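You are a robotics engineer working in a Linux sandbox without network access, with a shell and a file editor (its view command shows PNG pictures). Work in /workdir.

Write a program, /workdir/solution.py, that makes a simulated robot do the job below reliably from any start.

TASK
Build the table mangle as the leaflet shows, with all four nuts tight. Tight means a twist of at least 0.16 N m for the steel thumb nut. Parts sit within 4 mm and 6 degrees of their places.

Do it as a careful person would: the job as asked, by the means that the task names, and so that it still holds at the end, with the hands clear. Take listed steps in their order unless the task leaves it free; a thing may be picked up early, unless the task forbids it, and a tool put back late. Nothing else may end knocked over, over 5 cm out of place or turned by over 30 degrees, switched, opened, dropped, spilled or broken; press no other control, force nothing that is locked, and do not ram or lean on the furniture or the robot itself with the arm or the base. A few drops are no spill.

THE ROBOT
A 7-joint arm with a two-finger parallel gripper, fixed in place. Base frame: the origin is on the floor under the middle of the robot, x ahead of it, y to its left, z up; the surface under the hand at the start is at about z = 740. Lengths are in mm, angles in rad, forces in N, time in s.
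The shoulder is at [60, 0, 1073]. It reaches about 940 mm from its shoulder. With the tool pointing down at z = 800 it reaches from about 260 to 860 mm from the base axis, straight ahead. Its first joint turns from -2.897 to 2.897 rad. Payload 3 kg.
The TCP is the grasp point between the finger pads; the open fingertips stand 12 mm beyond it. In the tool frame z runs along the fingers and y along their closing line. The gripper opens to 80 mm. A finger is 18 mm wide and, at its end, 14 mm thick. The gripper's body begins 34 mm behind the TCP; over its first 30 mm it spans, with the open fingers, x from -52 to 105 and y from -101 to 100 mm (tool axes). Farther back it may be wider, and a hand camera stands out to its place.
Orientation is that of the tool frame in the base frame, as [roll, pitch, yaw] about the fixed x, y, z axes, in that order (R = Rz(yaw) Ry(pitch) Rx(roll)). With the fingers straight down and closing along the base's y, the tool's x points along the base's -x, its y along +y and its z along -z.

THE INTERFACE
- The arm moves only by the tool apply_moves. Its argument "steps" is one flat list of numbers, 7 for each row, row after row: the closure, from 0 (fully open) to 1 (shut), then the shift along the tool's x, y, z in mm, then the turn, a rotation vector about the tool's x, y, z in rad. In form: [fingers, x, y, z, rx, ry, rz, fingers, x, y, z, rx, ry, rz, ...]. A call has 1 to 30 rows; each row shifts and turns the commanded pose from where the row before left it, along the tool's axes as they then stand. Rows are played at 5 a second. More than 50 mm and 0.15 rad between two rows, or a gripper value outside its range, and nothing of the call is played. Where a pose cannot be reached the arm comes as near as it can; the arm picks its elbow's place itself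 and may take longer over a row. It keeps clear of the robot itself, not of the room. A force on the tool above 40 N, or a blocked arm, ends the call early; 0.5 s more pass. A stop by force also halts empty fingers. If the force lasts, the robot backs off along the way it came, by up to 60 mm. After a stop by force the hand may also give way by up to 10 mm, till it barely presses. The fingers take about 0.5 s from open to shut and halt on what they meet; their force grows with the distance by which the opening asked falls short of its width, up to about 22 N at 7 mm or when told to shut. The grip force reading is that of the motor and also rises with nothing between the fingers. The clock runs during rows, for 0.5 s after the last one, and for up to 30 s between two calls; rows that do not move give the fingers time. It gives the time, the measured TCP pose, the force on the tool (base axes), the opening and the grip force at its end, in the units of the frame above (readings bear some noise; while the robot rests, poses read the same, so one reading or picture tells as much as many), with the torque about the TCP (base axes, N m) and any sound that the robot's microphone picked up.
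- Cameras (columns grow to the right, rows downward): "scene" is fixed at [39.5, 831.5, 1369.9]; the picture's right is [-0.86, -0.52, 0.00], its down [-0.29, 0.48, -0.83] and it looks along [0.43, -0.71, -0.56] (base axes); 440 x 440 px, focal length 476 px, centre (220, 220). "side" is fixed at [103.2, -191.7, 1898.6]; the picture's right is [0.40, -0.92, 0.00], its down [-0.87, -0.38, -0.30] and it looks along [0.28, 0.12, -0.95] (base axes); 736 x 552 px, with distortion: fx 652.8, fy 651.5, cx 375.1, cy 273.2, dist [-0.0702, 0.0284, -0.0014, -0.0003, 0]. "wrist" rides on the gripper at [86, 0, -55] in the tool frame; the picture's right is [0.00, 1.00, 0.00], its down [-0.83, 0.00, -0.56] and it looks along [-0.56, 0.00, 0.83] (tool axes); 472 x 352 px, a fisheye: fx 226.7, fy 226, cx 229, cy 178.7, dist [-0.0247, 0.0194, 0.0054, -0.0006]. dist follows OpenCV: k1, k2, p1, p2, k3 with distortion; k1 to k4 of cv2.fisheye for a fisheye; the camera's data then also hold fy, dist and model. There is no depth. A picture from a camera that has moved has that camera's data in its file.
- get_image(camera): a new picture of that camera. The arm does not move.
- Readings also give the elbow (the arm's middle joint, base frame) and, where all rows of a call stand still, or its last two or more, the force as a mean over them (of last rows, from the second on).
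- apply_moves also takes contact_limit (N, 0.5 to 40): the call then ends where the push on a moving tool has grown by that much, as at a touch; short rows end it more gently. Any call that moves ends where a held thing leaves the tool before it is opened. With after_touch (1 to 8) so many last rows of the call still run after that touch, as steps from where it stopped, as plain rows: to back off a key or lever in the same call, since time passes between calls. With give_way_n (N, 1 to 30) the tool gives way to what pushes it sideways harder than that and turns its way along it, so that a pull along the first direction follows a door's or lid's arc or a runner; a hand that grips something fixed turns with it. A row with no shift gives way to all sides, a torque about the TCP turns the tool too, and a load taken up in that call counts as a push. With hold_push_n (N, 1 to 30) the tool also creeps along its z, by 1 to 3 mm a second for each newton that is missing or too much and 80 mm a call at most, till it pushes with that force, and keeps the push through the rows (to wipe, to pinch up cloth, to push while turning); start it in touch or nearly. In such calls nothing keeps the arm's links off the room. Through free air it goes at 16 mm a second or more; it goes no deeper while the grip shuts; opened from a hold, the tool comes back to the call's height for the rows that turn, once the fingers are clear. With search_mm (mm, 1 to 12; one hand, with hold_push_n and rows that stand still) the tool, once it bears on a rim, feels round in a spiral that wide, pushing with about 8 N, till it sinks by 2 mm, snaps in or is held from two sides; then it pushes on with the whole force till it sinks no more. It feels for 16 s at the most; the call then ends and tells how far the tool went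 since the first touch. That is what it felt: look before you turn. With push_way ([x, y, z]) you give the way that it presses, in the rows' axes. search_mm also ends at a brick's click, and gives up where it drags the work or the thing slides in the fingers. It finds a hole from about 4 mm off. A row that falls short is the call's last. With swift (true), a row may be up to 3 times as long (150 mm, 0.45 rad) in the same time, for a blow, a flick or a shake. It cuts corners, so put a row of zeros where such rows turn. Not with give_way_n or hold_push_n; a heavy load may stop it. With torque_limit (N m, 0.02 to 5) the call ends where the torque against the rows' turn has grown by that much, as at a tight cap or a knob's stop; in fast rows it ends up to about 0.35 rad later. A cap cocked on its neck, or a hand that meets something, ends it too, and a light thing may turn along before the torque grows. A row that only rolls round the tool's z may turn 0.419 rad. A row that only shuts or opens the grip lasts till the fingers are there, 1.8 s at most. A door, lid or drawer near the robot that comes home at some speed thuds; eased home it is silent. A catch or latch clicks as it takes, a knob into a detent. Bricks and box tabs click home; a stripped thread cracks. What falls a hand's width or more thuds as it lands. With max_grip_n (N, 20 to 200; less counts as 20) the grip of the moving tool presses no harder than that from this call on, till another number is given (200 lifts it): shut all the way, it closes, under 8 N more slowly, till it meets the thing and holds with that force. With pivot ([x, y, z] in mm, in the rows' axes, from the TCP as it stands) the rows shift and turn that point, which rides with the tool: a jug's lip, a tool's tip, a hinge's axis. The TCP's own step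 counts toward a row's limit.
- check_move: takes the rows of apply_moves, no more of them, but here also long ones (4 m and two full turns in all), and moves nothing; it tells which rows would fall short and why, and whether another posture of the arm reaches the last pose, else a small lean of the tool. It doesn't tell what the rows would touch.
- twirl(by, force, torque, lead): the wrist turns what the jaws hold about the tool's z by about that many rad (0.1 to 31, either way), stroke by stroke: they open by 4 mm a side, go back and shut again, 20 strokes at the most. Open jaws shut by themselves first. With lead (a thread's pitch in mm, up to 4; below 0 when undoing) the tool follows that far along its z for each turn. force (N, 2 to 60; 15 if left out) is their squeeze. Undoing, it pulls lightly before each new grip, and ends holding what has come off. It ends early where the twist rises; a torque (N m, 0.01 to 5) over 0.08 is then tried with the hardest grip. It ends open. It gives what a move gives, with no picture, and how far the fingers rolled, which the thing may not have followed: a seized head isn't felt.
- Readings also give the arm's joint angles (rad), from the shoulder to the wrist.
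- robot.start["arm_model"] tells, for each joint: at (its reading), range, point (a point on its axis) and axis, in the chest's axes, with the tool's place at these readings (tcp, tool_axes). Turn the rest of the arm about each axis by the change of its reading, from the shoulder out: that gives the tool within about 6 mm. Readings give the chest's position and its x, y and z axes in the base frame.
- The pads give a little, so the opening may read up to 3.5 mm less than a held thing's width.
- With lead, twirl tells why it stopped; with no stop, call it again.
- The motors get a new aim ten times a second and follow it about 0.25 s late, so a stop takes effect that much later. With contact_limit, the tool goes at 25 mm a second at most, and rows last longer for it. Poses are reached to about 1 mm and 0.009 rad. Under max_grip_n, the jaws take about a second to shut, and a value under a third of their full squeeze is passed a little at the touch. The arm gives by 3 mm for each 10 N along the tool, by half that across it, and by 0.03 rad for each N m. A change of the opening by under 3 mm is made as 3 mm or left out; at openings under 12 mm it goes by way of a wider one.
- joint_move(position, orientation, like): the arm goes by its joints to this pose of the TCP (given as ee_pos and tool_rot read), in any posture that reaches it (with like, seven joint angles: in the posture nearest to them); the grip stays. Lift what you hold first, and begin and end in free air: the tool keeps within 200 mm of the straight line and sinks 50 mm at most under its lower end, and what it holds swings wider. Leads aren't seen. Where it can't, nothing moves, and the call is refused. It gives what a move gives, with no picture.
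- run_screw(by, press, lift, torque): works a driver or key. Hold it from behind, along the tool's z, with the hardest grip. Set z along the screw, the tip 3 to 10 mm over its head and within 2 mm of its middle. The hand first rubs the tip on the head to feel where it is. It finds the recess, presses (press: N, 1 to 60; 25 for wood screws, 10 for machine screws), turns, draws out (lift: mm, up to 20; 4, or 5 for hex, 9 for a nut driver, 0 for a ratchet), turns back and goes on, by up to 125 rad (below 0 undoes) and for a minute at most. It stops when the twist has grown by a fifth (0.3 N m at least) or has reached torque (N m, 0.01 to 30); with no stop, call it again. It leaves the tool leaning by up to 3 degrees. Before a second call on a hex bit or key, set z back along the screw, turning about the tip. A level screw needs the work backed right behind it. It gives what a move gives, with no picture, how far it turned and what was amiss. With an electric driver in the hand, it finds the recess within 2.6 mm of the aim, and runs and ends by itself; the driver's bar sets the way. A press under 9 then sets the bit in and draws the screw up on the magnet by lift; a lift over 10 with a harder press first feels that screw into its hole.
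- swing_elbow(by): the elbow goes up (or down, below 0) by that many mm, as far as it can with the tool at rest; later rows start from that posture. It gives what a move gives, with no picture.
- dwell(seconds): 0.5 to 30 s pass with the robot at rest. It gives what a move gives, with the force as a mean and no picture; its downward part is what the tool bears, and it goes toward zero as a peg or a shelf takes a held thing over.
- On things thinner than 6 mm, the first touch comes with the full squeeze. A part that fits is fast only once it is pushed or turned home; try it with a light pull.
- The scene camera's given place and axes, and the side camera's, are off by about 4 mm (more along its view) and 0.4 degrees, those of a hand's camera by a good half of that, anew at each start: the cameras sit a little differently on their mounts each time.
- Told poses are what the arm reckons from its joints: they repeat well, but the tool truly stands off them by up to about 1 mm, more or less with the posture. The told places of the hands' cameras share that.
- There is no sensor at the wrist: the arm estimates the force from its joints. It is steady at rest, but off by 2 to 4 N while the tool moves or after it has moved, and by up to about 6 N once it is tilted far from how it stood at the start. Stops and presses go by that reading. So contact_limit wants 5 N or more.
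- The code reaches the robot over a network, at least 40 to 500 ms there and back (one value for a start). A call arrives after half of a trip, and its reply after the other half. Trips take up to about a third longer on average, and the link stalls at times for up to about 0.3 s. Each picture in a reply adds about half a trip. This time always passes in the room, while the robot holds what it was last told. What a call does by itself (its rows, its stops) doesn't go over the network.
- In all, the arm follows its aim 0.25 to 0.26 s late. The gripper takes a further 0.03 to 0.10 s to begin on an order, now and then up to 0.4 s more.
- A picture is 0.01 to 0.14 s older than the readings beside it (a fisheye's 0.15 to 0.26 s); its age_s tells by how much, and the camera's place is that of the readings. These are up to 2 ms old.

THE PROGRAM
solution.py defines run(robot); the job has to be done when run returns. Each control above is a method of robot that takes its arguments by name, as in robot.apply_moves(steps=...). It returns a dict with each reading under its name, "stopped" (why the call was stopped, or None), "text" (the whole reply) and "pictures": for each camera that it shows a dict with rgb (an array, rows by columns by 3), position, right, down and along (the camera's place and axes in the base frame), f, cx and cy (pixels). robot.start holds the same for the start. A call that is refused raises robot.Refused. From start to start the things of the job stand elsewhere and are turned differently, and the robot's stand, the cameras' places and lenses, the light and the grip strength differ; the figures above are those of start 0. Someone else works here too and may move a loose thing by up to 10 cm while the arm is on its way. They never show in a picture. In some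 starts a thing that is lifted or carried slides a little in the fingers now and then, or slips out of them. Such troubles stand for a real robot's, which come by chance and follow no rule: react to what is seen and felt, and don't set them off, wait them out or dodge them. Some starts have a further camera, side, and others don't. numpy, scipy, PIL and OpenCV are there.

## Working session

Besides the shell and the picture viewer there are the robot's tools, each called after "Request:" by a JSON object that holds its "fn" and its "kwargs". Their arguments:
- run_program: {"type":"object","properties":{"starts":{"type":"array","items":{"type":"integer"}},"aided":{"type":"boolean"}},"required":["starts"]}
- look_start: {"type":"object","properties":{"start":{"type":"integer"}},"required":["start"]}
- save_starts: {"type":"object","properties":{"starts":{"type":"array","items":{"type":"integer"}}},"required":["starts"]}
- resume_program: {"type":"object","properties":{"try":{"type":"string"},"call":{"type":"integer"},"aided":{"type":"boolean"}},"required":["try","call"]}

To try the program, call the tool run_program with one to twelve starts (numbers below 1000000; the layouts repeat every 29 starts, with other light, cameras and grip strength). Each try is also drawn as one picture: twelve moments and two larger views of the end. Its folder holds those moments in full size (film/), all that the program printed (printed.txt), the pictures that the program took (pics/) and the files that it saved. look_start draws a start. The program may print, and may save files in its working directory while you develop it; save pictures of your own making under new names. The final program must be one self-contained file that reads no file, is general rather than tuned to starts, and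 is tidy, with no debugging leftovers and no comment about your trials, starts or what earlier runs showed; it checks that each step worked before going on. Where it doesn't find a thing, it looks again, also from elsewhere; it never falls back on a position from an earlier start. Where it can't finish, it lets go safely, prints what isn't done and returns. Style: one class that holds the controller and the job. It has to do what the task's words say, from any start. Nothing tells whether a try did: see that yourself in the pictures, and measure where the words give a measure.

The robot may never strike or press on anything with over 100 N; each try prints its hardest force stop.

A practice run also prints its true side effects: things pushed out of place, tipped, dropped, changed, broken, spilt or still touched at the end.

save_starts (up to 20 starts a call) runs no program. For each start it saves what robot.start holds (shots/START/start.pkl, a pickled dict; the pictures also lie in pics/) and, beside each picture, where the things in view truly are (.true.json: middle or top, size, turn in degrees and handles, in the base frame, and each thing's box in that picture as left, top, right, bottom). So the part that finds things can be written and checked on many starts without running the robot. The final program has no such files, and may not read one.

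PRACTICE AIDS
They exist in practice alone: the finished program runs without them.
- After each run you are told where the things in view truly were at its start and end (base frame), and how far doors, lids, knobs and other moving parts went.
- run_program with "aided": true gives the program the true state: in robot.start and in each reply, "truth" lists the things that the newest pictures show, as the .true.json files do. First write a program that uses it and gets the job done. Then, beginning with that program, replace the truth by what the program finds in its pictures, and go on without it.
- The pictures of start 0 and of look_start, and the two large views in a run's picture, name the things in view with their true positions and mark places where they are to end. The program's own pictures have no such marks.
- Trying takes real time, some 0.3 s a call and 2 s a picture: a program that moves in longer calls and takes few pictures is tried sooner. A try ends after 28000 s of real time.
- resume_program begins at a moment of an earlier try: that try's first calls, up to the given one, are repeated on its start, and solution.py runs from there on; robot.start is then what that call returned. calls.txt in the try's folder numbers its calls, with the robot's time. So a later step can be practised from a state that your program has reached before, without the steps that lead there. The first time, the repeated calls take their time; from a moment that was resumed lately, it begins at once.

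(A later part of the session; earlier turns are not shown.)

```bash
cd /workdir; ls runs | tail -15; wc -l dev/src/*.py; cat dev/src/g_job.py
```

```text
039_start492
040_start472
041_start472
042_start467
042_start473
042_start475
042_start476
042_start477
042_start478
042_start480
042_start481
042_start482
042_start483
042_start485
042_start486
  208 dev/src/a_geometry.py
  153 dev/src/b_models.py
  164 dev/src/c_vision.py
  273 dev/src/d_detect.py
  178 dev/src/e_arm.py
  170 dev/src/f_grips.py
  745 dev/src/g_job.py
 1891 total


# ---------------------------------------------------------------- the job

def is_at(T, place):
    return T is not None and (np.array(gap_between(T, place)) < (3, 4 * DEG)).all()


class Setback(Exception):
    """Something went wrong that a fresh look and another try may mend."""


class MangleBuilder:
    def __init__(self, robot):
        self.robot = robot
        self.bias = np.zeros(3)  # of the tool's told place against the camera's
        self.read(robot.start)
        self.aim = self.tool
        self.closure = max(0.0, 1 - self.opening / 80)
        self.mount = np.eye(4)
        self.base = None
        self.fixed = []  # fixtures, and parts that are built in
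        self.loose = []
        self.held = None  # its pose is in the tool's frame
        self.lost = []  # the kinds of parts that went missing, each with its last place
        self.failed = []  # tool poses of grips that did not serve
        self.outline = None  # the stretch of table that the kit was laid out on
        self.left = list(STEPS)
        self.unconfirmed = False  # whether the last of the fixed parts is yet to be seen on its seat

    # ------------------------------------------------------------ moving

    def read(self, reply):
        self.reply = reply
        self.tool = pose(reply["ee_pos"] - self.bias, Rotation.from_euler("xyz", reply["tool_rot"]).as_matrix())
        self.opening, self.joints = reply["gripper_width"], np.array(reply["joint angles"])

    def rows(self, poses):
        steps = [inv(last) @ T for last, T in zip([self.aim] + poses, poses)]
        return [float(value) for step in steps for value in (self.closure, *step[:3, 3], *rotvec(step[:3, :3]))]

    def play(self, poses, **options):
        """Moves through the poses. Returns False where a touch ends the move; any other stop is a setback."""
        for chunk in batches(poses, 30):
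            start = self.aim
            self.read(self.robot.apply_moves(steps=self.rows(chunk), **options))
            stop = self.reply["stopped"] or next((key for key in self.reply if key.startswith("out of reach")), None)
            log('play', len(chunk), options, stop, self.tool[:3, 3], (self.tool[:3,3]-chunk[-1][:3,3]), self.opening, self.reply['wrist_force'], *[l for l in self.reply['text'].split('\n') if 'heard' in l])
            if stop and "row's line" in stop:
                self.aim = min(line(start, chunk[-1], 0.1), key=lambda T: gap_between(T, self.tool)[0])
                return False
            if stop:
                self.aim = self.tool
                if "left the tool" in stop:
                    self.lose_hold()
                raise Setback(stop)
            self.aim = chunk[-1]
        return True

    def trim(self):
        """In free air, half of what the arm misses its aim by is taken to be lasting."""
        self.aim = between(self.aim, self.tool, 0.5)

    def go(self, goal, pace, limit=None):
        """Moves straight to a pose, `pace` mm a row. With a limit it returns False at a touch of that force."""
        return self.play(line(self.aim, goal, pace, 0.05) + [goal], **({"contact_limit": limit} if limit else {}))

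    def settle(self, goal):
        """Takes the tool to a pose close by and trims off what it misses that pose by."""
        for _ in range(3):
            self.go(goal, 8)
            self.trim()
            distance, angle = gap_between(self.tool, goal)
            if distance < 0.7 and angle < 0.007:
                break

    def open_to(self, opening, **options):
        closure = float(np.clip(1 - opening / 80, 0, 1))
        if abs(closure - self.closure) > 0.01:
            self.closure = closure
            self.play([self.aim] * 3, **options)

    def obstacles(self, but=None):
        return solids_of([thing for thing in self.fixed + self.loose if thing is not but])

    def mover(self):
        solids = [hand(round(self.opening))]
        return joined(solids + [solids_of([self.held])] if self.held else solids)

    def travel(self, goal):
        """Goes to a pose round all known things. Returns False, short of it, where there is no way."""
        if not self.held and abs(self.joints[2]) > 0.7:
            self.unwind()
        return self.follow_route(goal) or self.unwind() and self.follow_route(goal)

    def unwind(self):
        """The arm's posture creeps from move to move. High over the table, this sets it back in one plane."""
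        bearing = to_polar(self.aim)[0]
        home = from_polar((bearing, 470, 1060, np.pi, 0, 0))[0]
        wound = np.abs(self.joints[[2, 4]]).max() > (2.0 if self.held else 0.25)
        if not wound or not (self.follow_route(home) or self.edge_upward()):
            return False
        self.read(self.robot.joint_move(position=(home[:3, 3] + self.bias).tolist(), like=[float(bearing), -0.2, 0, 2.35, 0, 1.0, 0],
                                        orientation=Rotation.from_matrix(home[:3, :3]).as_euler("xyz").tolist()))
        log('unwound', self.joints, self.tool[:3, 3] - home[:3, 3], self.reply['stopped'])
        self.aim = self.tool
        return True

    def edge_upward(self):
        """With the wrist at the end of its range, rises by whatever steps the arm can make. Returns whether it got high."""
        while self.aim[2, 3] < 1050:
            outward = unit((self.aim[:3, 3] - SHOULDER) * (1, 1, 0))
            goals = [pose(self.aim[:3, 3] + 25 * Z + out * outward, rot(np.cross(outward, Z) * lean * DEG) @ self.aim[:3, :3])
                     for lean in (0, 4, 8, -4, 14) for out in (0, -12, 12)]
            room = room_at(np.array([self.aim] + goals), self.mover(), self.obstacles())
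            goal = next((T for T, left in zip(goals, room[1:]) if left >= min(room[0], 12) and self.in_reach([T])), None)
            log('edge', room[0], goal is not None, self.joints)
            if goal is None:
                break
            self.go(goal, 10)
        return self.aim[2, 3] > 990

    def in_reach(self, poses):
        return "would fall short" not in self.robot.check_move(steps=self.rows(poses))

    def follow_route(self, goal):
        route = plan_route(self.aim, goal, self.mover(), self.obstacles(), self.held is not None)
        if route is None:
            log('no route')
            return False
        for chunk in batches(paced(self.aim, route, 28 if self.held else 42) + [goal] * 2, 30):
            if not self.in_reach(chunk):
                log('would fall short')
                return False
            self.play(chunk)
        self.trim()
        return True

    def withdraw(self):
        """Lifts the hand straight up till it has room, as far as the arm can."""
        poses = np.array([shifted(self.aim, Z * by) for by in np.arange(10, 150, 5.0)])
        room = np.where(spare_reach(poses) > 0, room_at(poses, self.mover(), self.obstacles()), -99)
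        with suppress(Setback):
            self.go(poses[np.argmax(np.minimum(room, 16))], 7)

    # ------------------------------------------------------------ seeing

    def look(self):
        picture = self.robot.get_image(camera="wrist")["pictures"]["wrist"]
        tool = camera_pose(picture) @ inv(LENS)
        drift = (self.tool - tool)[:3, 3]
        self.bias, self.tool, self.aim = self.bias + drift, shifted(self.tool, -drift), shifted(self.aim, -drift)
        view = make_view(picture, solids_at(joined([fingers(round(self.opening)), PALM]), tool))
        view.tool, view.pose = tool, view.told @ self.mount
        return view if self.base is None else sort_colours(view, self.base)

    def look_at(self, point, distance, spin=np.pi):
        """A list of one view of the point, or an empty one where the hand cannot get to see it."""
        self.open_to(80)
        for T in vantages(point, distance, self.obstacles(), spin)[:5]:
            if self.travel(T):
                return [self.look()]
        return []

    def over_base(self, x, y, z, direction, lean=(0, 0)):
        return self.base @ pose((x, y, z), rot(np.multiply((*lean, 0), DEG)) @ pointing_down(direction * DEG))

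    def locate_base(self):
        """Finds the base, and from views all round it how the hand's camera sits on its mount."""
        views = [make_view(picture) for name, picture in self.robot.start["pictures"].items() if name in ("scene", "wrist")]
        self.fixed = [Record(kind="base", pose=pose((2000, 0, 0)))]
        for bearing in (None, 0, 0.7, -0.7, 1.4, -1.4):
            if bearing is not None and self.travel(from_polar((bearing, 480, 1075, np.pi, 0, 0))[0]):
                views.append(self.look())
            self.base = find_base(views)
            if self.base is not None and self.calibrate():
                return
        raise Setback("the base was not found")

    def calibrate(self):
        self.fixed = [Record(kind="base", pose=self.base)]
        if not self.travel(self.over_base(-20, 0, 300, 180)):
            return False
        first = self.look()
        self.base = find_base([first])
        result = self.base is not None and fit(SHAPES["base"], self.base, [first], (8, 8, 0, 0, 0, 0.03), search=10)
        log('base', result)
        if not result or result.score < 0.35:
            return False
        self.base = self.fixed[0].pose = result.pose
        views = []
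        for direction, lean in ((180, (0, 18)), (180, (0, -15)), (180, (18, 0)), (180, (-18, 0)), (110, (0, 0)), (180, (0, 0)),
                                (230, (0, 0)), (280, (0, 0)), (330, (0, 0))):
            T = self.over_base(-10, 0, 205, direction, lean)
            if spare_reach(T)[0] > 10 and self.travel(T):
                views.append(self.look())
        result = fit_mount(self.base, self.mount, views)
        log('calibrated', len(views), result.score, result.pose[:3, 3], heading(result.pose) / DEG, result.mount[:3, 3], rotvec(result.mount[:3, :3]) / DEG)
        if result.score < 0.45:
            return False
        self.base, self.mount = result.pose, result.mount
        self.fixed = [Record(kind="base", pose=self.base)]
        for view in [first] + views:
            view.pose = view.told @ self.mount
            sort_colours(view, self.base)
        leaflet = find_leaflet([first] + views, self.base)
        log('leaflet', leaflet and (leaflet.score, (inv(self.base) @ leaflet.pose)[:3, 3]))
        if leaflet:
            self.fixed.append(Record(kind="leaflet", pose=leaflet.pose))
        return True

    def missing(self, kind):
        return sum(seat.kind == kind for seat in self.left) - sum(thing.kind == kind for thing in self.loose + [self.held] if thing)

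    def take_stock(self, views, fallen=None):
        """Forgets loose parts that the views show to be gone, and adds new ones. Those of the fallen kind may lie aslant."""
        for thing in list(self.loose):
            shape, others = SHAPES[thing.kind], [other for other in self.fixed + self.loose if other is not thing]
            near = [view for view in views if np.linalg.norm(view.pose[:3, 3] - thing.pose[:3, 3]) < 380]
            match, sighted = outline_match(shape, thing.pose[None], near, [evidence(view, shape.colour, others) for view in near])
            if sighted[0] > 0.5 and match[0] < -0.3 and refine(thing.kind, thing.pose, near, others).score < 0.5:
                log('gone', thing.kind, match, sighted)
                self.forget(thing)
        for kind in SHAPES:
            while self.missing(kind) > 0:
                found = [find_part(kind, views, self.fixed + self.loose, aslant) for aslant in (False, True)[:1 + (kind == fallen)]]
                best = max(filter(None, found), key=lambda result: result.merit - 0.1 * result.tumbled, default=None)
                if best is None:
                    break
                log('found', kind, '%.2f' % best.merit, best.tumbled, best.pose[:3, 3], best.pose[2, :3])
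                self.add_loose(kind, best.pose, best.tumbled)

    def add_loose(self, kind, T, tumbled=False):
        self.loose.append(Record(kind=kind, pose=righted(SHAPES[kind], T), tumbled=tumbled, checked=False))
        on_rack = kind == "crank roller" and abs(T[2, 3] - TABLE - RACK_HEIGHT) < 4
        if on_rack and all(thing.kind != "rack" for thing in self.fixed):
            self.fixed.append(Record(kind="rack", pose=self.loose[-1].pose))

    def forget(self, thing):
        self.loose = [other for other in self.loose if other is not thing]
        self.lost.append((thing.kind, thing.pose[:3, 3]))

    def survey(self, kinds, enough):
        """Looks the table over, from up to three sides, till `enough` holds for what is missing of each kind."""
        for spin, distance in ((180, 320), (300, 270), (90, 270)):
            if all(enough(kind) for kind in kinds):
                return
            views = []
            for x, y in ((-150, 160), (-150, 460), (90, 460), (90, 160), (90, -160), (90, -460), (-150, -460), (-150, -160)):
                views += self.look_at(moved(self.base, (x, y, 0)), distance, spin * DEG)
            self.take_stock(views)

    def take_inventory(self):
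        self.survey(SHAPES, lambda kind: not self.missing(kind))
        points = np.concatenate([moved(thing.pose, SHAPES[thing.kind].hull) for thing in self.fixed[:1] + self.loose])
        self.outline = ConvexHull(points[:, :2]).equations

    def find_lost(self):
        """Looks round the places where parts went missing, lest the hand run into them."""
        while self.lost:
            (kind, place), views = self.lost.pop(), []
            for spin in (180, 270, 90, 360):
                if self.missing(kind):
                    views += self.look_at((*place[:2], TABLE), 260, spin * DEG)
                    if len(views) > 1:
                        self.take_stock(views, kind)

    # ------------------------------------------------------------ taking and laying down

    def grips(self, thing, choices):
        """The usable ones of a loose part's grips, less those that have failed."""
        grips = usable_grips(choices(SHAPES[thing.kind], thing.pose), self.obstacles(thing))
        return [grip for grip in grips if all(np.dot(gap_between(grip.tool, T), (1, 16)) > 4 for T in self.failed)]

    def take(self, thing, grip):
        """Comes in over a loose part, looks at it again, grips it and lifts it. Returns False if it cannot get there."""
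        shape = SHAPES[thing.kind]
        log('TAKE', thing.kind, (inv(self.base) @ thing.pose)[:3, 3], 'w', grip.width, grip.opening, 'lean %.0f' % np.degrees(np.arccos(min(1, -grip.tool[2, 2]))), 'cost %.1f' % grip.cost)
        self.failed.append(grip.tool)  # till it has served
< truncated lines 304-469 >
...failed = []
        raise Setback(f"the {kind} cannot be taken up")

    # ------------------------------------------------------------ building

    def aim_at(self, seat, height):
        """Brings the held part this high over its seat and looks. Returns the tool's pose for the part on its seat."""
        shape = SHAPES[self.held.kind]
        self.held.pose = righted(shape, self.held.pose, -Z)
        place = inv(self.base) @ seat_for(shape, self.base @ seat.pose, self.held.pose)
        goal = shifted(self.base @ place @ inv(self.held.pose), Z * height)
        if gap_between(self.aim, goal)[0] > 15 and not self.travel(goal):
            raise Setback(f"no way to the base with the {seat.kind}")
        view = self.look()
        self.measure_hold(view)
        others = solids_of(self.fixed[1:] + [Record(kind=seat.kind, pose=view.tool @ self.held.pose)])
        result = fit(SHAPES["base"], self.base, [view], (0.7, 0.7, 0.3, 0, 0, 0.002), others=others)
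        log('  base %.2f n%d' % (result.score, result.count), (result.pose @ place)[:3, 3] - (self.base @ place)[:3, 3])
        return (result.pose if result.score > 0.4 else self.base) @ place @ inv(self.held.pose)

    def let_go_height(self, goal):
        """How far over the goal the hand has to stop, lest its opened fingers touch the mangle."""
        heights = np.arange(0, 40, 1.0)
        opening = round(2 * SHAPES[self.held.kind].half[1] + 7)
        room = clearance(fingers(opening), [shifted(goal, Z * height) for height in heights], solids_of(self.fixed))
        return heights[room < 0.5].max(initial=-1) + 1

    def held_bottom(self):
        """The height of the held part's underside over the table."""
        return (self.tool @ self.held.pose)[2, 3] - SHAPES[self.held.kind].half[2] - TABLE

    def feel_round(self):
        """Presses lightly and feels round in a spiral till the held part sinks in."""
        self.read(self.robot.apply_moves(steps=self.rows([self.aim] * 3), hold_push_n=8, search_mm=4))
        log('  feel', self.reply['stopped'], self.tool[:3, 3] - self.aim[:3, 3], self.reply.get('the tool went since the first touch'))
        self.aim = self.tool
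        self.check_hold()

    def feel_past(self, edge):
        """Returns whether feeling round takes the held part past an edge at this height."""
        self.feel_round()
        return self.held_bottom() < edge - 4

    def thread(self, seat):
        """Brings the held part down over the tips of its rods. Returns the tool's pose for the part on its seat."""
        entry = ROD_TOP - seat.pose[2, 3] + SHAPES[seat.kind].half[2]
        for _ in range(3):
            goal = self.aim_at(seat, entry + 18)
            self.settle(shifted(goal, Z * (entry + 3)))
            if self.go(shifted(goal, Z * (entry - 6)), 1, 8):
                return goal
            self.check_hold()
            if self.feel_past(ROD_TOP):
                return pose((*self.tool[:2, 3], goal[2, 3]), goal[:3, :3])
            self.go(shifted(goal, Z * (entry + 18)), 4)
        raise Setback(f"the {seat.kind} does not go on its rods")

    def put_on_rods(self, seat):
        goal = self.thread(seat)
        toward_camera = moved(inv(goal) @ self.base, (*seat.pose[:2, 3], ROD_TOP))[0]
        room = ROD_ROOM - 4 * np.clip(toward_camera - 1, 0, 5)  # the camera's bracket slants down that way
        height = max(self.let_go_height(goal), TABLE + ROD_TOP - room - goal[2, 3])
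        log('  let go at', height)
        if not self.go(shifted(goal, Z * height), 2.5, 12) and self.held_bottom() > ROD_LEDGE - 4 and self.feel_past(ROD_LEDGE):
            self.go(pose((*self.tool[:2, 3], goal[2, 3] + height), goal[:3, :3]), 2.5, 12)
        self.check_hold()
        self.let_go(3.5)

    def lower_between_rods(self, seat):
        entry = ROD_TOP + 18 - seat.pose[2, 3] + SHAPES[seat.kind].half[2]
        goal = self.aim_at(seat, entry)
        self.settle(shifted(goal, Z * entry))
        if not self.go(shifted(goal, Z * 33), 3, 12):
            raise Setback(f"the {seat.kind} met something above its seat")

    def lay_pan(self, seat):
        """Presses the pan down between its guides, and lets go once no corner of it rides on one."""
        self.lower_between_rods(seat)
        shape, shift = SHAPES[seat.kind], np.zeros(3)
        for _ in range(5):
            goal = shifted(self.aim_at(seat, 33), shift)
            self.settle(shifted(goal, Z * 30))
            self.go(shifted(goal, Z * (self.let_go_height(goal) - 1)), 1.5, 10)
            if self.held_bottom() > PLATE + 5:
                self.feel_round()
                self.go(shifted(self.aim, -2 * Z), 1, 10)
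            self.measure_hold(self.look())
            T = self.tool @ self.held.pose
            log('  laid pan', self.tool[:3, 3] - goal[:3, 3], self.held_bottom() - PLATE, T[2, :2] / DEG)
            fully_down = self.tool[2, 3] - TABLE < seat.pose[2, 3] + shape.grip[2] + 1.3  # never so if the pan slid in the fingers
            if fully_down or self.held_bottom() + np.abs(T[2, :2]) @ shape.half[:2] < PLATE + 4:
                return self.let_go(3.5)
            shift -= T[:3, 0] * np.clip(50 * T[2, 0], -1.7, 1.7)  # away from the end that is higher
            self.go(shifted(goal, Z * 33), 4)
        raise Setback("the drip pan does not sink into its seat")

    def lay_roller(self, seat):
        """Lowers a roller's axle into the notches of its bearings."""
        self.lower_between_rods(seat)
        for attempt in range(3):
            goal = self.aim_at(seat, 33)
            height = self.let_go_height(goal)
            low_enough = goal[2, 3] + height + 7
            self.settle(shifted(goal, Z * 30))
            self.go(shifted(goal, Z * height), 1.5, 10)
            log('  laid at', height, self.tool[:3, 3] - goal[:3, 3])
            if attempt and self.tool[2, 3] > low_enough:
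                self.feel_round()
            if self.tool[2, 3] < low_enough:
                self.check_hold()
                return self.let_go(3.5)
            self.go(shifted(goal, Z * 33), 4)
        raise Setback(f"the {seat.kind} does not sink into its notches")

    def screw_on(self, seat):
        goal = self.thread(seat)
        self.go(shifted(goal, Z * (THREAD_LENGTH - 1)), 0.7, 8)
        self.check_hold()
        self.held = None
        self.tighten()
        log('  nut height', self.tool[2, 3] - goal[2, 3])

    def tighten(self):
        """Turns the nut between the fingers down till it is tight."""
        for torque in NUT_TORQUES:
            self.read(self.robot.twirl(by=22, force=15, torque=torque, lead=NUT_PITCH))
            log('twirl', self.reply['stopped'], self.tool[:3, 3], self.opening, [l for l in self.reply['text'].split('\n') if 'rolled' in l or 'heard' in l])
            self.aim, self.closure = self.tool, 1 - self.opening / 80
            if "torque asked for" in (self.reply["stopped"] or ""):
                return
        raise Setback("the nut does not come tight")

    def hook_on(self, seat):
        """Hooks the board on its pegs aslant, as the roller leaves no room for a finger behind it."""
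        goal = self.aim_at(seat, 125)
        pivot = self.base @ pose((PEG_X, 0, PEG_TOP))
        board = inv(pivot) @ shifted(goal @ self.held.pose, Z * (PEG_TOP - seat.pose[2, 3] + SHAPES[seat.kind].half[2]))
        held = self.held

        def aslant(*steps):
            """Tool poses from the board's slant in degrees and its place in front of and over the pegs."""
            return [pivot @ pose((-out, 0, up), rot(-Y * slant * DEG)) @ board @ inv(held.pose) for slant, out, up in steps]

        if not self.play(paced(self.aim, aslant((0, 22, 90), (0, 22, 28), (24, 4, 10)), 4, 0.05), contact_limit=12):
            raise Setback("the board met something above its pegs")
        self.measure_hold(self.look())
        self.settle(*aslant((24, 3, 7)))
        way = aslant((24, 0, 2), (24, 0, 0), (23, 0, -1.5), (22, 0, -3), (20, 0, -4), (18, 0, -5))
        self.play(paced(self.aim, way, 1, 0.02), contact_limit=12)
        self.check_hold()
        self.let_go(2)
        self.go(backed(self.aim, 16), 4)
        way = paced(self.aim, aslant((0, 22, 28), (0, 22, 60)), 4, 0.05)
        if self.in_reach(way[:30]):
            self.play(way)

    # ------------------------------------------------------------ checking

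    def inspect(self, seat):
        """Looks at a seat, from up to three sides. Returns the pose of the part on it or above it, or None."""
        shape, place = SHAPES[seat.kind], self.base @ seat.pose
        x, y, z = seat.pose[:3, 3]
        others, views, found = solids_of(self.fixed[:-1]), [], None
        free = shape.form in ("pan", "roller")
        spread = (1 + free, 1 + 2 * free, 3, 0.03 * (shape.half[0] > 50), 0.03 + 0.1 * (shape.form == "board"), 0.015 * free)
        rises = np.arange(0, 25 if shape.half[0] > 50 else ROD_TOP - z + shape.half[2] + 5, 6)
        starts = [place @ pose((slip, 0, rise)) for rise in rises for slip in (0, -4, 4, -8, 8, -13, 13)[:1 + 6 * free]]
        self.open_to(80)
        for stand in ((min(x, 0) - 55, 0.4 * y, 235, 180), (x, y + 50, 235, 90), (x, y - 50, 235, 270)):
            if self.travel(self.over_base(*stand)):
                views.append(self.look())
                fits = [fit(shape, start, views, spread, self.base[:3, :3], others) for start in starts]
                best = max(fits, key=lambda result: result.score + 0.05 * (result is fits[0]))
                log('  seat %.2f first %.2f rest %.2f' % (best.score, fits[0].score, max(f.score for f in fits[2:])), 'n%d' % best.count, (inv(self.base) @ best.pose)[:3, 3] - seat.pose[:3, 3], '%.1f deg' % (gap_between(best.pose, place)[1] / DEG), 'match %.1f' % outline_match(shape, best.pose[None], views, [evidence(view, shape.colour, self.fixed[:-1]) for view in views])[0][0])
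                found = best.pose if best.score > 0.45 else None
                if is_at(found, place):
                    break
        if not views:
            raise Setback("no way to look at the mangle")
        return found

    def come_down(self, point, opening, limit):
        """Lowers the empty hand, between the rods if need be, to a point of the base's frame or to a touch."""
        self.open_to(opening)
        above = self.over_base(*point[:2], max(point[2], ROD_TOP) + 30, 180)
        if not self.travel(above):
            raise Setback("no way to the mangle")
        self.settle(above)
        return self.go(self.over_base(*point, 180), 2.5, limit)

    def press_down(self, seat):
        """Nudges a part that has caught on its rods or pegs down to its seat."""
        shape = SHAPES[seat.kind]
        self.come_down(seat.pose[:3, 3] + (-9 * (shape.form == "board"), 0, shape.half[2] + FINGERTIP), 13, 15)
        self.withdraw()

    def tighten_at(self, T):
        """Grips the nut at T and turns it tight."""
        if not self.come_down(moved(inv(self.base), T[:3, 3]) + SHAPES["thumb nut"].grip + Z, 36, 10):
            raise Setback("the fingers met something at a nut")
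        self.tighten()
        self.withdraw()

    def confirm(self, seat):
        """Makes sure that the part that was last let go is on its seat, or else counts it as loose again."""
        shape, place = SHAPES[seat.kind], self.base @ seat.pose
        self.withdraw()
        for _ in range(4):
            T = self.inspect(seat)
            if is_at(T, place):
                return
            if T is None or shape.form in ("pan", "roller"):
                break
            if seat.kind == "thumb nut":
                self.tighten_at(T)
            else:
                self.press_down(seat)
        self.fixed.pop()
        self.unconfirmed = False
        if T is None:
            self.lost.append((seat.kind, place[:3, 3]))
        else:
            self.add_loose(seat.kind, shifted(T, Z * max(0, place[2, 3] - T[2, 3])), True)
        raise Setback(f"the {seat.kind} is not on its seat")

    # ------------------------------------------------------------ the whole job

    def install(self, seat):
        self.find_lost()
        self.clear_the_way()
        self.fetch(seat.kind)
        ways = {"pan": self.lay_pan, "roller": self.lay_roller, "board": self.hook_on}
        way = self.screw_on if seat.kind == "thumb nut" else ways.get(SHAPES[seat.kind].form, self.put_on_rods)
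        try:
            way(seat)
        except Setback:  # a part that slips out right over its seat may well have come to rest on it
            log('setback in install')
            if self.held or np.linalg.norm((self.tool - self.base @ seat.pose)[:2, 3]) > 65:
                raise
        self.fixed.append(Record(kind=seat.kind, pose=self.base @ seat.pose))
        self.unconfirmed = True

    def build(self, seat):
        if not self.unconfirmed:
            self.install(seat)
        self.confirm(seat)
        self.unconfirmed = False
        self.left.pop(0)

    def recover(self):
        """Backs off, and lays down what the hand still holds."""
        self.withdraw()
        if self.held:
            self.lay_aside(self.tool[:3, 3])

    def put_down(self):
        """The last resort for a held part: it is lowered till it rests on something, and let go."""
        if self.held:
            with suppress(Setback):
                self.go(shifted(self.aim, -Z * self.held_bottom()), 2, 8)
        if self.held:
            self.let_go()
            self.withdraw()

    def stand_clear(self):
        if self.base is not None:
            self.travel(self.over_base(-120, 0, 300, 180))

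    def persist(self, action, *details):
        """Does an action, and after a setback tries it again, several times."""
        for attempt in range(10):
            try:
                if attempt:
                    self.recover()
                return action(*details)
            except (Setback, self.robot.Refused) as setback:
                log('SETBACK', setback)
                trouble = setback
        raise Setback(trouble)

    def run(self):
        try:
            self.persist(self.locate_base)
            self.persist(self.take_inventory)
            for seat in STEPS:
                log('STEP', len(STEPS) - len(self.left), seat.kind, 'clock', self.reply['clock'])
                if seat.kind == "feed board":  # each nut may have eased its neighbour
                    for nut in [thing for thing in self.fixed if thing.kind == "thumb nut"]:
                        self.persist(self.tighten_at, nut.pose)
                self.persist(self.build, seat)
            log('Done')
        except Setback as setback:
            print(f"Gave up: {setback}.")
            print("Not built in:", ", ".join(seat.kind for seat in self.left))
        for action in (self.recover, self.put_down, self.stand_clear):
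            with suppress(Setback, self.robot.Refused):
                action()


def run(robot):
    MangleBuilder(robot).run()
```

```bash
cd /workdir; cat dev/lg.sh; cat dev/over.sh; cat dev/x_tight.py; cat dev/exp.py
```

```text
#!/bin/bash
# lg.sh run from to [all]: log lines between two call numbers
awk -v a=${2:-0} -v b=${3:-99999} '{n=substr($1,2)+0} ($1~/^\[/&&n>=a&&n<=b)||$1~/^(Gave|Not|Trace|File|[A-Za-z]*Error)/' runs/$1/log.txt | { if [ -z "$4" ]; then grep -v "play [0-9]* {[^}]*} None [^h]*$"; else cat; fi; } | sed -e "s/stopped in row/row/; s/the force on the tool changed by as much as was asked; the commanded pose now lies on the row's line, as far along as the tool got/TOUCH/; s/; the commanded pose is now the measured one//; s/(the readings are from after the stop)//; s/{'contact_limit': \([0-9]*\)}/L\1/; s/  */ /g; s/\[ /[/g" | cut -c1-170
#!/bin/bash
for r in runs/$1*; do echo "$r: $(awk '/STEP 19/{f=1} f&&/twirl/{s=$0; sub(/.*rolled: /,"",s); sub(/'"'"'.*/,"",s); printf "%.1f%s ", s, ($0~/torque asked/?"T":"-")}' $r/log.txt)| $(grep -o "'[^']*\(heard\|sound\)[^']*\|\(heard\|sound\).*" $r/log.txt | sort | uniq -c | tr '\n' ' ')"; awk '/STEP/{k=$3" "$4" "$5} /SETBACK/{print "     ",$1,k,substr($0,index($0,"SETBACK")+8,60)}' $r/log.txt | uniq -f1 -c; done
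def experiment(j):
    nuts=[t for t in j.fixed if t.kind=='thumb nut']
    for nut in (nuts[1],nuts[0]):
        p=moved(inv(j.base),nut.pose[:3,3])
        j.come_down(p+SHAPES['thumb nut'].grip,50,10); j.look()
        j.play([j.aim@pose(R=rot(Z*-0.1))]*2); j.play([j.aim@pose(R=rot(Z*0.05))]*4); free=[]
        for k in range(4): j.play([j.aim@pose(R=rot(Z*0.025))]*4); free.append(j.reply['wrist_torque'][2])
        t0=np.mean(free); print('NUT',p,'free',free); home=j.aim; j.look()
        j.open_to(0,max_grip_n=200); j.play([j.aim]*3); y0=heading(j.tool); out=['closed %.2f w%.1f'%(j.reply['wrist_torque'][2]-t0,j.opening)]
        for k in range(24):
            j.play([j.aim@pose(R=rot(Z*0.03))]*4); out.append('%.2f/%.1f'%(j.reply['wrist_torque'][2]-t0,j.opening))
        print('  TWIST',*out)
        j.open_to(50); j.go(home,5); j.look(); j.withdraw()
"python dev/exp.py RUN CALL experiment.py : solution.py that goes on from the state at the first picture after CALL"
from dbg import *
import base64, zlib
run,call,path=sys.argv[1],int(sys.argv[2]),sys.argv[3]
L=rec(run); st=vars(after(run,call if len(sys.argv)<5 else int(sys.argv[4])-1))
if 'outline' not in st:
    full=max((pickle.loads(r['state']) for n,k,r in L[:120] if n=='get_image'),key=lambda s:len(s['loose']))
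    st['outline']=ConvexHull(np.concatenate([moved(t.pose,SHAPES[t.kind].hull) for t in full['fixed'][:1]+full['loose']])[:,:2]).equations
st['done']=sum(t.kind not in('base','leaflet','rack') for t in st['fixed'])
st['closure']=next(k['steps'][-7] for n,k,r in L[call::-1] if n=='apply_moves')
st.setdefault('failed',[]); st['lost']=[x for x in st['lost'] if isinstance(x,tuple)]
st.pop('opening'); st.pop('left',None)
blob=base64.b64encode(zlib.compress(pickle.dumps(st))).decode()
src=open('/workdir/dev/core.py').read()+open('/workdir/dev/tail.py').read().replace('try: rec.job.run()','try: restore(rec.job); experiment(rec.job)')
src+='''
def restore(j):
    import base64, zlib
    st=pickle.loads(zlib.decompress(base64.b64decode(%r)))
    j.left=list(STEPS[st.pop('done'):]); vars(j).update(st)
    j.read(j.robot.dwell(seconds=0.5)); j.aim=j.tool; j.look()
def truth(j,name):
    r=j.robot.get_image(camera='wrist')
    return [(moved(inv(j.base),t['centre']).round(1),t.get('tilt'),round(t['yaw']-heading(j.base)/DEG,1)) for t in r.get('truth',[]) if t['name']==name]
def go_on(j,n=99):
    for seat in list(j.left)[:n]:
        log('STEP', len(STEPS) - len(j.left), seat.kind, 'clock', j.reply['clock']); j.persist(j.build,seat)
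    log('Done')
'''%blob+open(path).read()
open('/workdir/solution.py','w').write(src)
```

```bash
cd /workdir; sed -n 300,472p dev/src/g_job.py
```

```text
        if not self.go(backed(tool, 5), 4, 12):
            raise Setback(f"the fingers met something at the {thing.kind}")
        self.go(tool, 1.5, 10)
        with suppress(Setback):  # the opening tells whether the grip holds
            self.open_to(0, max_grip_n=20 if thing.kind == "red buffer" else 200)
        if not -0.3 * grip.width < self.opening - grip.width < 2:
            self.open_to(grip.opening)
            raise Setback(f"the grip missed the {thing.kind}")
        self.failed.pop()
        in_hand = inv(self.tool) @ thing.pose
        in_hand[:3, 3] -= Y * (in_hand[1, 3] - (inv(tool) @ thing.pose)[1, 3])
        self.loose = [other for other in self.loose if other is not thing]
        self.held = Record(kind=thing.kind, pose=in_hand, width=self.opening, opening=grip.opening)
        self.go(backed(tool, 30), 8)
        self.check_hold()
        return True

    def lose_hold(self):
        if self.held:
            self.lost.append((self.held.kind, self.tool[:3, 3]))
            self.held = None

    def check_hold(self):
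        if self.held is None or abs(self.opening - self.held.width) > 4:
            self.lose_hold()
            raise Setback("the part slipped out")

    def measure_hold(self, view):
        """Finds from a view how the held part sits in the fingers. It may have slid, most likely downward."""
        self.check_hold()
        shape, start = SHAPES[self.held.kind], view.tool @ self.held.pose
        large = shape.form != "collar"  # one view does not tell how far off a small part is
        turn = 0.015 if shape.half[0] > 50 else 0.03 * large
        still, slid = (np.array((large * scale, 0.6, scale, 0.004, turn * scale, 0.004)) for scale in (0.7, 4))
        best = fit(shape, start, [view], still, view.tool[:3, :3])
        log('  hold %.2f n%d' % (best.score, best.count), (inv(view.tool) @ best.pose)[:3, 3] - self.held.pose[:3, 3], rotvec((inv(view.tool) @ best.pose)[:3, :3] @ self.held.pose[:3, :3].T) / DEG)
        deepest = FINGERTIP - 2.5 + shape.half[2] * (shape.form != "roller")
        for drop in np.arange(0, max(deepest - self.held.pose[2, 3], 1), 7):
            result = fit(shape, shifted(start, -Z * drop), [view], slid, view.tool[:3, :3], search=16)
            log('  slid %.2f n%d' % (result.score, result.count), (inv(view.tool) @ result.pose)[:3, 3] - self.held.pose[:3, 3], rotvec((inv(view.tool) @ result.pose)[:3, :3] @ self.held.pose[:3, :3].T) / DEG)
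            if result.score > best.score + 0.05 and (inv(view.tool) @ result.pose)[2, 3] < deepest:
                best = result
            if best.score > 0.55:
                break
        if best.score < 0.25:
            raise Setback(f"the {self.held.kind} sits badly in the fingers")
        self.held.pose = inv(view.tool) @ best.pose

    def solids_before(self, kind):
        """All that will stand on the table when the last part of this kind is due."""
        last = max(i for i, seat in enumerate(STEPS) if seat.kind == kind)
        return solids_of(self.fixed + [Record(kind=seat.kind, pose=self.base @ seat.pose) for seat in STEPS[:last]])

    def places(self, kind, in_hand, opening, near, most_turns, but=None):
        """Poses in which a held part can be laid down on a free stretch of table, the nearest first."""
        shape, obstacles = SHAPES[kind], self.obstacles(but)
        spots = moved(self.base, list(itertools.product(range(-210, 240, 20), range(-540, 560, 20), [0])))[:, :2]
        spots = spots[np.arctan2(spots[:, 1], spots[:, 0] - SHOULDER[0]) < MAST_BEARING]
        spots = spots[np.argsort(np.linalg.norm(spots - near[:2], axis=1))]
        later = joined([obstacles, self.solids_before(kind)])
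        for lay in ways_to_lay(shape, in_hand)[:2]:
            if lay.turns <= most_turns:
                yield from free_places(shape, lay, in_hand, opening, spots, self.outline, obstacles, later)

    def lay_aside(self, near):
        """Lays the held part down near a point, where it is easy to take up again."""
        kind, shape = self.held.kind, SHAPES[self.held.kind]
        for T in itertools.islice(self.places(kind, self.held.pose, self.held.opening, near, 2), 0, 45, 3):
            tool = T @ inv(self.held.pose)
            if self.travel(shifted(tool, Z * 25)) and self.in_reach(line(self.aim, tool, 5)):
                break
        else:
            raise Setback(f"no place to lay the {kind}")
        log('LAY', kind, (inv(self.base) @ T)[:3, 3], T[2, :3])
        self.settle(shifted(tool, Z * 12))
        self.go(tool, 1.5, 10)
        self.check_hold()
        self.let_go()
        if abs(T[2, 2]) > 0.995 and shape.form != "roller":
            self.add_loose(kind, pose((*T[:2, 3], 0), rot(Z * heading(T))) @ shape.rests[0])
        else:  # it may tip or roll
            self.lost.append((kind, T[:3, 3]))
        self.go(backed(tool, HOVER), 10)

    def let_go(self, gap=None):
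        opening = self.held.opening if gap is None else 2 * SHAPES[self.held.kind].half[1] + 2 * gap
        self.held = None
        self.open_to(opening)

    def move_aside(self, thing, by=0):
        """Turns a loose part nearer upright, or else moves it to a better place. Returns False if no grip serves."""
        shape = SHAPES[thing.kind]
        options = [(grip, ways_to_lay(shape, inv(grip.tool) @ thing.pose)) for grip in self.grips(thing, other_grips)]
        options = sorted([(grip, lays[0]) for grip, lays in options if lays], key=lambda pair: pair[0].cost + pair[1].cost)
        for turns in range(turns_to_upright(shape, thing.pose) + 1):
            placeless = 0
            for grip in [grip for grip, lay in options if lay.turns == turns][:80]:
                places = self.places(thing.kind, inv(grip.tool) @ thing.pose, grip.opening, thing.pose[:3, 3], turns, thing)
                if next(places, None) is None:
                    placeless += 1
                elif self.take(thing, grip):
                    self.lay_aside(thing.pose[:3, 3] + by)
                    self.find_lost()
                    return True
                if placeless > 4:
                    break
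        return False

    def clear_the_way(self):
        """Moves loose parts away from the base if the growing mangle would shut them in."""
        for thing in [thing for thing in self.loose if not thing.checked]:
            shape, later = SHAPES[thing.kind], self.solids_before(thing.kind)
            if usable_grips(building_grips(shape, thing.pose), later, 5):
                thing.checked = True
            elif any(other is thing for other in self.loose):
                grips = usable_grips(other_grips(shape, thing.pose), later, 5)
                thing.checked = any(grip.cost < 7 for grip in grips)
                log('CLEAR', thing.kind, len(grips), thing.checked)
                if not thing.checked and not self.move_aside(thing) and not grips and self.make_room(thing):
                    self.move_aside(thing)

    def make_room(self, thing):
        """Moves a loose part away that hinders the grip on this one. Returns whether it did."""
        shape, others = SHAPES[thing.kind], [other for other in self.loose if other is not thing]
        grips = usable_grips(building_grips(shape, thing.pose) + other_grips(shape, thing.pose), solids_of(self.fixed))
        hindering = [[other for other in others if approach_room(grip.tool[None], grip.opening, solids_of([other]))[0][0] < 3]
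                     for grip in grips[:12]]
        return any(self.move_aside(other, 100 * unit(other.pose[:3, 3] - thing.pose[:3, 3]))
                   for other in min(filter(None, hindering), key=len, default=[]))

    def fetch(self, kind):
        """Takes up a part of this kind with a grip that is fit for building."""
        for _ in range(6):
            self.find_lost()
            self.survey([kind], lambda kind: any(thing.kind == kind for thing in self.loose))
            things = [thing for thing in self.loose if thing.kind == kind]
            if not things:
                raise Setback(f"no {kind} was found")
            options = [(thing, grip) for thing in things for grip in self.grips(thing, building_grips)]
            if any(self.take(*option) for option in sorted(options, key=lambda option: option[1].cost)):
                return
            if not (any(map(self.move_aside, things)) or any(map(self.make_room, things))):
                break
        for thing in things:
            self.forget(thing)
        self.failed = []
        raise Setback(f"the {kind} cannot be taken up")

    # ------------------------------------------------------------ building

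    def aim_at(self, seat, height):
        """Brings the held part this high over its seat and looks. Returns the tool's pose for the part on its seat."""
        shape = SHAPES[self.held.kind]
        self.held.pose = righted(shape, self.held.pose, -Z)
        place = inv(self.base) @ seat_for(shape, self.base @ seat.pose, self.held.pose)
        goal = shifted(self.base @ place @ inv(self.held.pose), Z * height)
        if gap_between(self.aim, goal)[0] > 15 and not self.travel(goal):
            raise Setback(f"no way to the base with the {seat.kind}")
        view = self.look()
        self.measure_hold(view)
        others = solids_of(self.fixed[1:] + [Record(kind=seat.kind, pose=view.tool @ self.held.pose)])
        result = fit(SHAPES["base"], self.base, [view], (0.7, 0.7, 0.3, 0, 0, 0.002), others=others)
        log('  base %.2f n%d' % (result.score, result.count), (result.pose @ place)[:3, 3] - (self.base @ place)[:3, 3])
        return (result.pose if result.score > 0.4 else self.base) @ place @ inv(self.held.pose)

    def let_go_height(self, goal):
        """How far over the goal the hand has to stop, lest its opened fingers touch the mangle."""
        heights = np.arange(0, 40, 1.0)
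        opening = round(2 * SHAPES[self.held.kind].half[1] + 7)
        room = clearance(fingers(opening), [shifted(goal, Z * height) for height in heights], solids_of(self.fixed))
        return heights[room < 0.5].max(initial=-1) + 1

    def held_bottom(self):
```

```bash
cd /workdir; grep -n "STEP 1[5-9]\|STEP 2\|twirl\|nut height\|SETBACK\|Gave" runs/042_start477/log.txt | cut -c1-260 | head -60; dev/over.sh 042; dev/over.sh 039
```

```text
114:[119] STEP 2 drip pan clock 257.8
374:[365] SETBACK stopped in row 5: the held thing left the tool; the commanded pose is now the measured one
492:[486] STEP 15 thumb nut clock 1025.7
502:[496] SETBACK stopped in row 5: the held thing left the tool; the commanded pose is now the measured one
528:[524] twirl None [519.7 260.  908. ] 39.4 ['fingers rolled: 16.93']
529:[525] twirl None [519.2 260.4 907.5] 37.3 ['fingers rolled: 18.85']
530:[526] twirl None [519.6 259.6 908. ] 36.2 ['fingers rolled: 18.85']
531:[527] twirl None [519.6 260.7 908. ] 36.2 ['fingers rolled: 18.85']
532:[528] twirl None [520.2 259.6 908.2] 37.3 ['fingers rolled: 18.85']
544:[542] STEP 16 thumb nut clock 1460.5
562:[559] twirl None [571.7 260.1 905.2] 37.8 ['fingers rolled: 17.104']
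563:[560] twirl None [571.4 260.2 901.1] 37.8 ['fingers rolled: 18.85']
564:[561] twirl the twist at the wrist rose to the torque asked for [571.2 260.  901.4] 37.8 ['fingers rolled: 1.763']
565:[561]   nut height 1.524865086787372
570:[566] STEP 17 thumb nut clock 1649.6
590:[586] twirl None [519.2  40.4 904.2] 37.8 ['fingers rolled: 20.42']
591:[587] twirl the twist at the wrist rose to the torque asked for [519.7  40.4 900. ] 37.8 ['fingers rolled: 17.226']
592:[587]   nut height 0.7766970735949599
597:[592] STEP 18 thumb nut clock 1837.5
631:[627] twirl None [571.8  39.9 904. ] 37.8 ['fingers rolled: 20.42']
632:[628] twirl the twist at the wrist rose to the torque asked for [572.   40.2 900.4] 37.8 ['fingers rolled: 17.541']
633:[628]   nut height 0.6570864708667159
638:[633] STEP 19 feed board clock 2061.9
643:[639] twirl None [519.2 260.4 899.2] 40.0 ['fingers rolled: 16.93']
644:[640] twirl None [519.1 260.  898.8] 38.9 ['fingers rolled: 18.85']
645:[641] twirl None [520.  260.3 899.4] 38.6 ['fingers rolled: 18.85']
646:[642] twirl None [520.1 259.9 898.9] 37.5 ['fingers rolled: 18.85']
647:[643] twirl None [519.6 259.9 899.1] 37.5 ['fingers rolled: 18.85']
648:[643] SETBACK the nut does not come tight
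654:[650] twirl None [519.2 260.2 901.8] 39.2 ['fingers rolled: 16.93']
655:[651] twirl None [519.4 261.7 903.4] 40.0 ['fingers rolled: 18.85']
656:[652] twirl None [519.4 260.5 904. ] 39.7 ['fingers rolled: 18.85']
657:[653] twirl None [520.  260.3 905.7] 38.3 ['fingers rolled: 18.85']
658:[654] twirl None [519.3 260.7 908.4] 37.3 ['fingers rolled: 18.85']
659:[654] SETBACK the nut does not come tight
666:[662] twirl None [519.7 259.8 899.6] 39.4 ['fingers rolled: 20.071']
667:[663] twirl None [519.5 259.7 899.3] 39.4 ['fingers rolled: 18.85']
668:[664] twirl None [520.2 260.1 899.5] 39.4 ['fingers rolled: 18.85']
669:[665] twirl None [520.2 259.8 899.2] 39.2 ['fingers rolled: 18.85']
670:[666] twirl None [520.  260.1 899.8] 39.4 ['fingers rolled: 18.85']
671:[666] SETBACK the nut does not come tight
677:[673] twirl None [519.5 260.  900.4] 37.5 ['fingers rolled: 20.071']
678:[674] twirl None [519.3 260.6 899.7] 37.8 ['fingers rolled: 18.85']
679:[675] twirl None [518.5 260.1 900.4] 37.5 ['fingers rolled: 18.85']
680:[676] twirl None [519.4 259.9 901.1] 37.8 ['fingers rolled: 18.85']
681:[677] twirl None [519.6 259.9 900.8] 37.5 ['fingers rolled: 18.85']
682:[677] SETBACK the nut does not come tight
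688:[684] twirl None [519.7 260.3 900.6] 39.2 ['fingers rolled: 20.071']
689:[685] twirl None [519.9 259.8 899.3] 39.4 ['fingers rolled: 18.85']
690:[686] twirl None [519.3 260.7 899.9] 39.4 ['fingers rolled: 18.85']
691:[687] twirl None [519.7 259.7 899.3] 39.4 ['fingers rolled: 18.85']
692:[688] twirl None [517.8 257.5 899.5] 59.7 ['fingers rolled: 8.849']
693:[688] SETBACK the nut does not come tight
713:[709] twirl None [519.2 260.1 899.8] 38.6 ['fingers rolled: 20.071']
714:[710] twirl None [519.7 259.9 899.5] 37.5 ['fingers rolled: 18.85']
715:[711] twirl None [519.3 261.5 900.1] 37.5 ['fingers rolled: 18.85']
716:[712] twirl None [519.2 260.3 899.2] 37.8 ['fingers rolled: 18.85']
717:[713] twirl None [519.4 259.8 899.4] 37.8 ['fingers rolled: 18.85']
718:[713] SETBACK the nut does not come tight
726:[722] twirl None [520.3 260.5 900. ] 39.2 ['fingers rolled: 16.93']
runs/042_start467: 0.2T 1.0T 0.8T 0.2T | 
      1       [170] 4 cream bearing the cream bearing is not where it was
runs/042_start473: 1.0T 1.8T 0.0T 0.9T | 
      1       [84] 1 black bearing the black bearing is not where it was
runs/042_start475: 2.0T 2.2T 1.1T 2.1T |       1 heard: thud 
      1       [195] 3 crank roller stopped in row 5: the held thing left the tool; the commande
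      1       [321] 7 pressure pad stopped in row 7: the held thing left the tool; the commande
      1       [591] 17 thumb nut the thumb nut is not on its seat
runs/042_start476: 2.9T 2.0T 17.5- 1.1T 14.3- 8.4T | 
runs/042_start477: 16.9- 18.9- 18.9- 18.9- 18.9- 16.9- 18.9- 18.9- 18.9- 18.9- 20.1- 18.9- 18.9- 18.9- 18.9- 20.1- 18.9- 18.9- 18.9- 18.9- 20.1- 18.9- 18.9- 18.9- 8.8- 20.1- 18.9- 18.9- 18.9- 18.9- 16.9- 18.9- 18.9- 12.6- 0.0- 20.1- 18.9- 18.9- 18.9- 18.9- 20.1- 18.9- 18.9- 18.9- 14.1- 20.1- 18.9- 18.9- 18.9- 18.9- | 
      1       [365] 11 red buffer stopped in row 5: the held thing left the tool; the commande
      1       [496] 15 thumb nut stopped in row 5: the held thing left the tool; the commande
     10       [643] 19 feed board the nut does not come tight
runs/042_start478: 0.0T 0.7T 0.0T 3.4T | 
runs/042_start480: 0.8T 3.4T 6.4T 4.3T | 
runs/042_start481: 3.4T 11.8T 2.2T 3.8T | 
      1       [424] 9 red buffer the grip missed the red buffer
      1       [479] 11 red buffer the red buffer is not where it was
runs/042_start482: 1.8T 3.7T 2.7T 0.7T |       1 heard: thud 
      1       [76] 0 black bearing the red buffer is not where it was
      1       [463] 12 red buffer stopped in row 12: the held thing left the tool; the command
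runs/042_start483: 0.0T 2.1T 0.0T 0.0T | 
runs/042_start485: 5.5T 7.1T 14.3- 3.6T 7.2T | 
      1       [167] 2 drip pan the drip pan is not on its seat
      1       [239] 4 cream bearing the cream bearing is not where it was
runs/042_start486: 0.7T 4.9T 5.3T 6.0T |       2 heard: thud 
      1       [395] 10 red buffer the red buffer is not on its seat
      1       [438] 11 red buffer stopped in row 16: the held thing left the tool; the command
runs/039_start464: 0.9T 0.7T 0.9T 0.0T | 
      1       [319] 8 pressure pad the pressure pad is not where it was
runs/039_start465: 3.2T 4.8T 0.8T 3.3T | 
      1       [133] 2 drip pan stopped in row 5: the held thing left the tool; the commande
runs/039_start466: 2.0T 3.1T 0.9T 2.8T | 
runs/039_start468: 0.0T 0.0T 0.9T 0.9T | 
      1       [386] 10 red buffer the red buffer is not where it was
runs/039_start469: 2.9T 1.8T 0.7T 2.5T | 
      1       [59] 0 black bearing the black bearing is not where it was
runs/039_start470: 3.2T 0.7T 0.0T 0.9T | 
      1       [609] 18 thumb nut stopped in row 5: the held thing left the tool; the commande
runs/039_start471: 3.2T 1.1T 3.1T 3.4T | 
runs/039_start472: 2.5T 14.1- 15.7- 5.0T 2.4T 11.8T | 
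runs/039_start474: 0.9T 0.0T 0.0T 3.4T | 
runs/039_start479: 0.7T 0.7T 0.0T 3.6T | 
runs/039_start484: 0.7T 0.0T 2.5T 3.2T | 
      1       [216] 5 cream bearing stopped in row 5: the held thing left the tool; the commande
      1       [370] 8 pressure pad stopped in row 5: the held thing left the tool; the commande
runs/039_start492: 4.2T 3.7T 0.0T 2.7T | 
```

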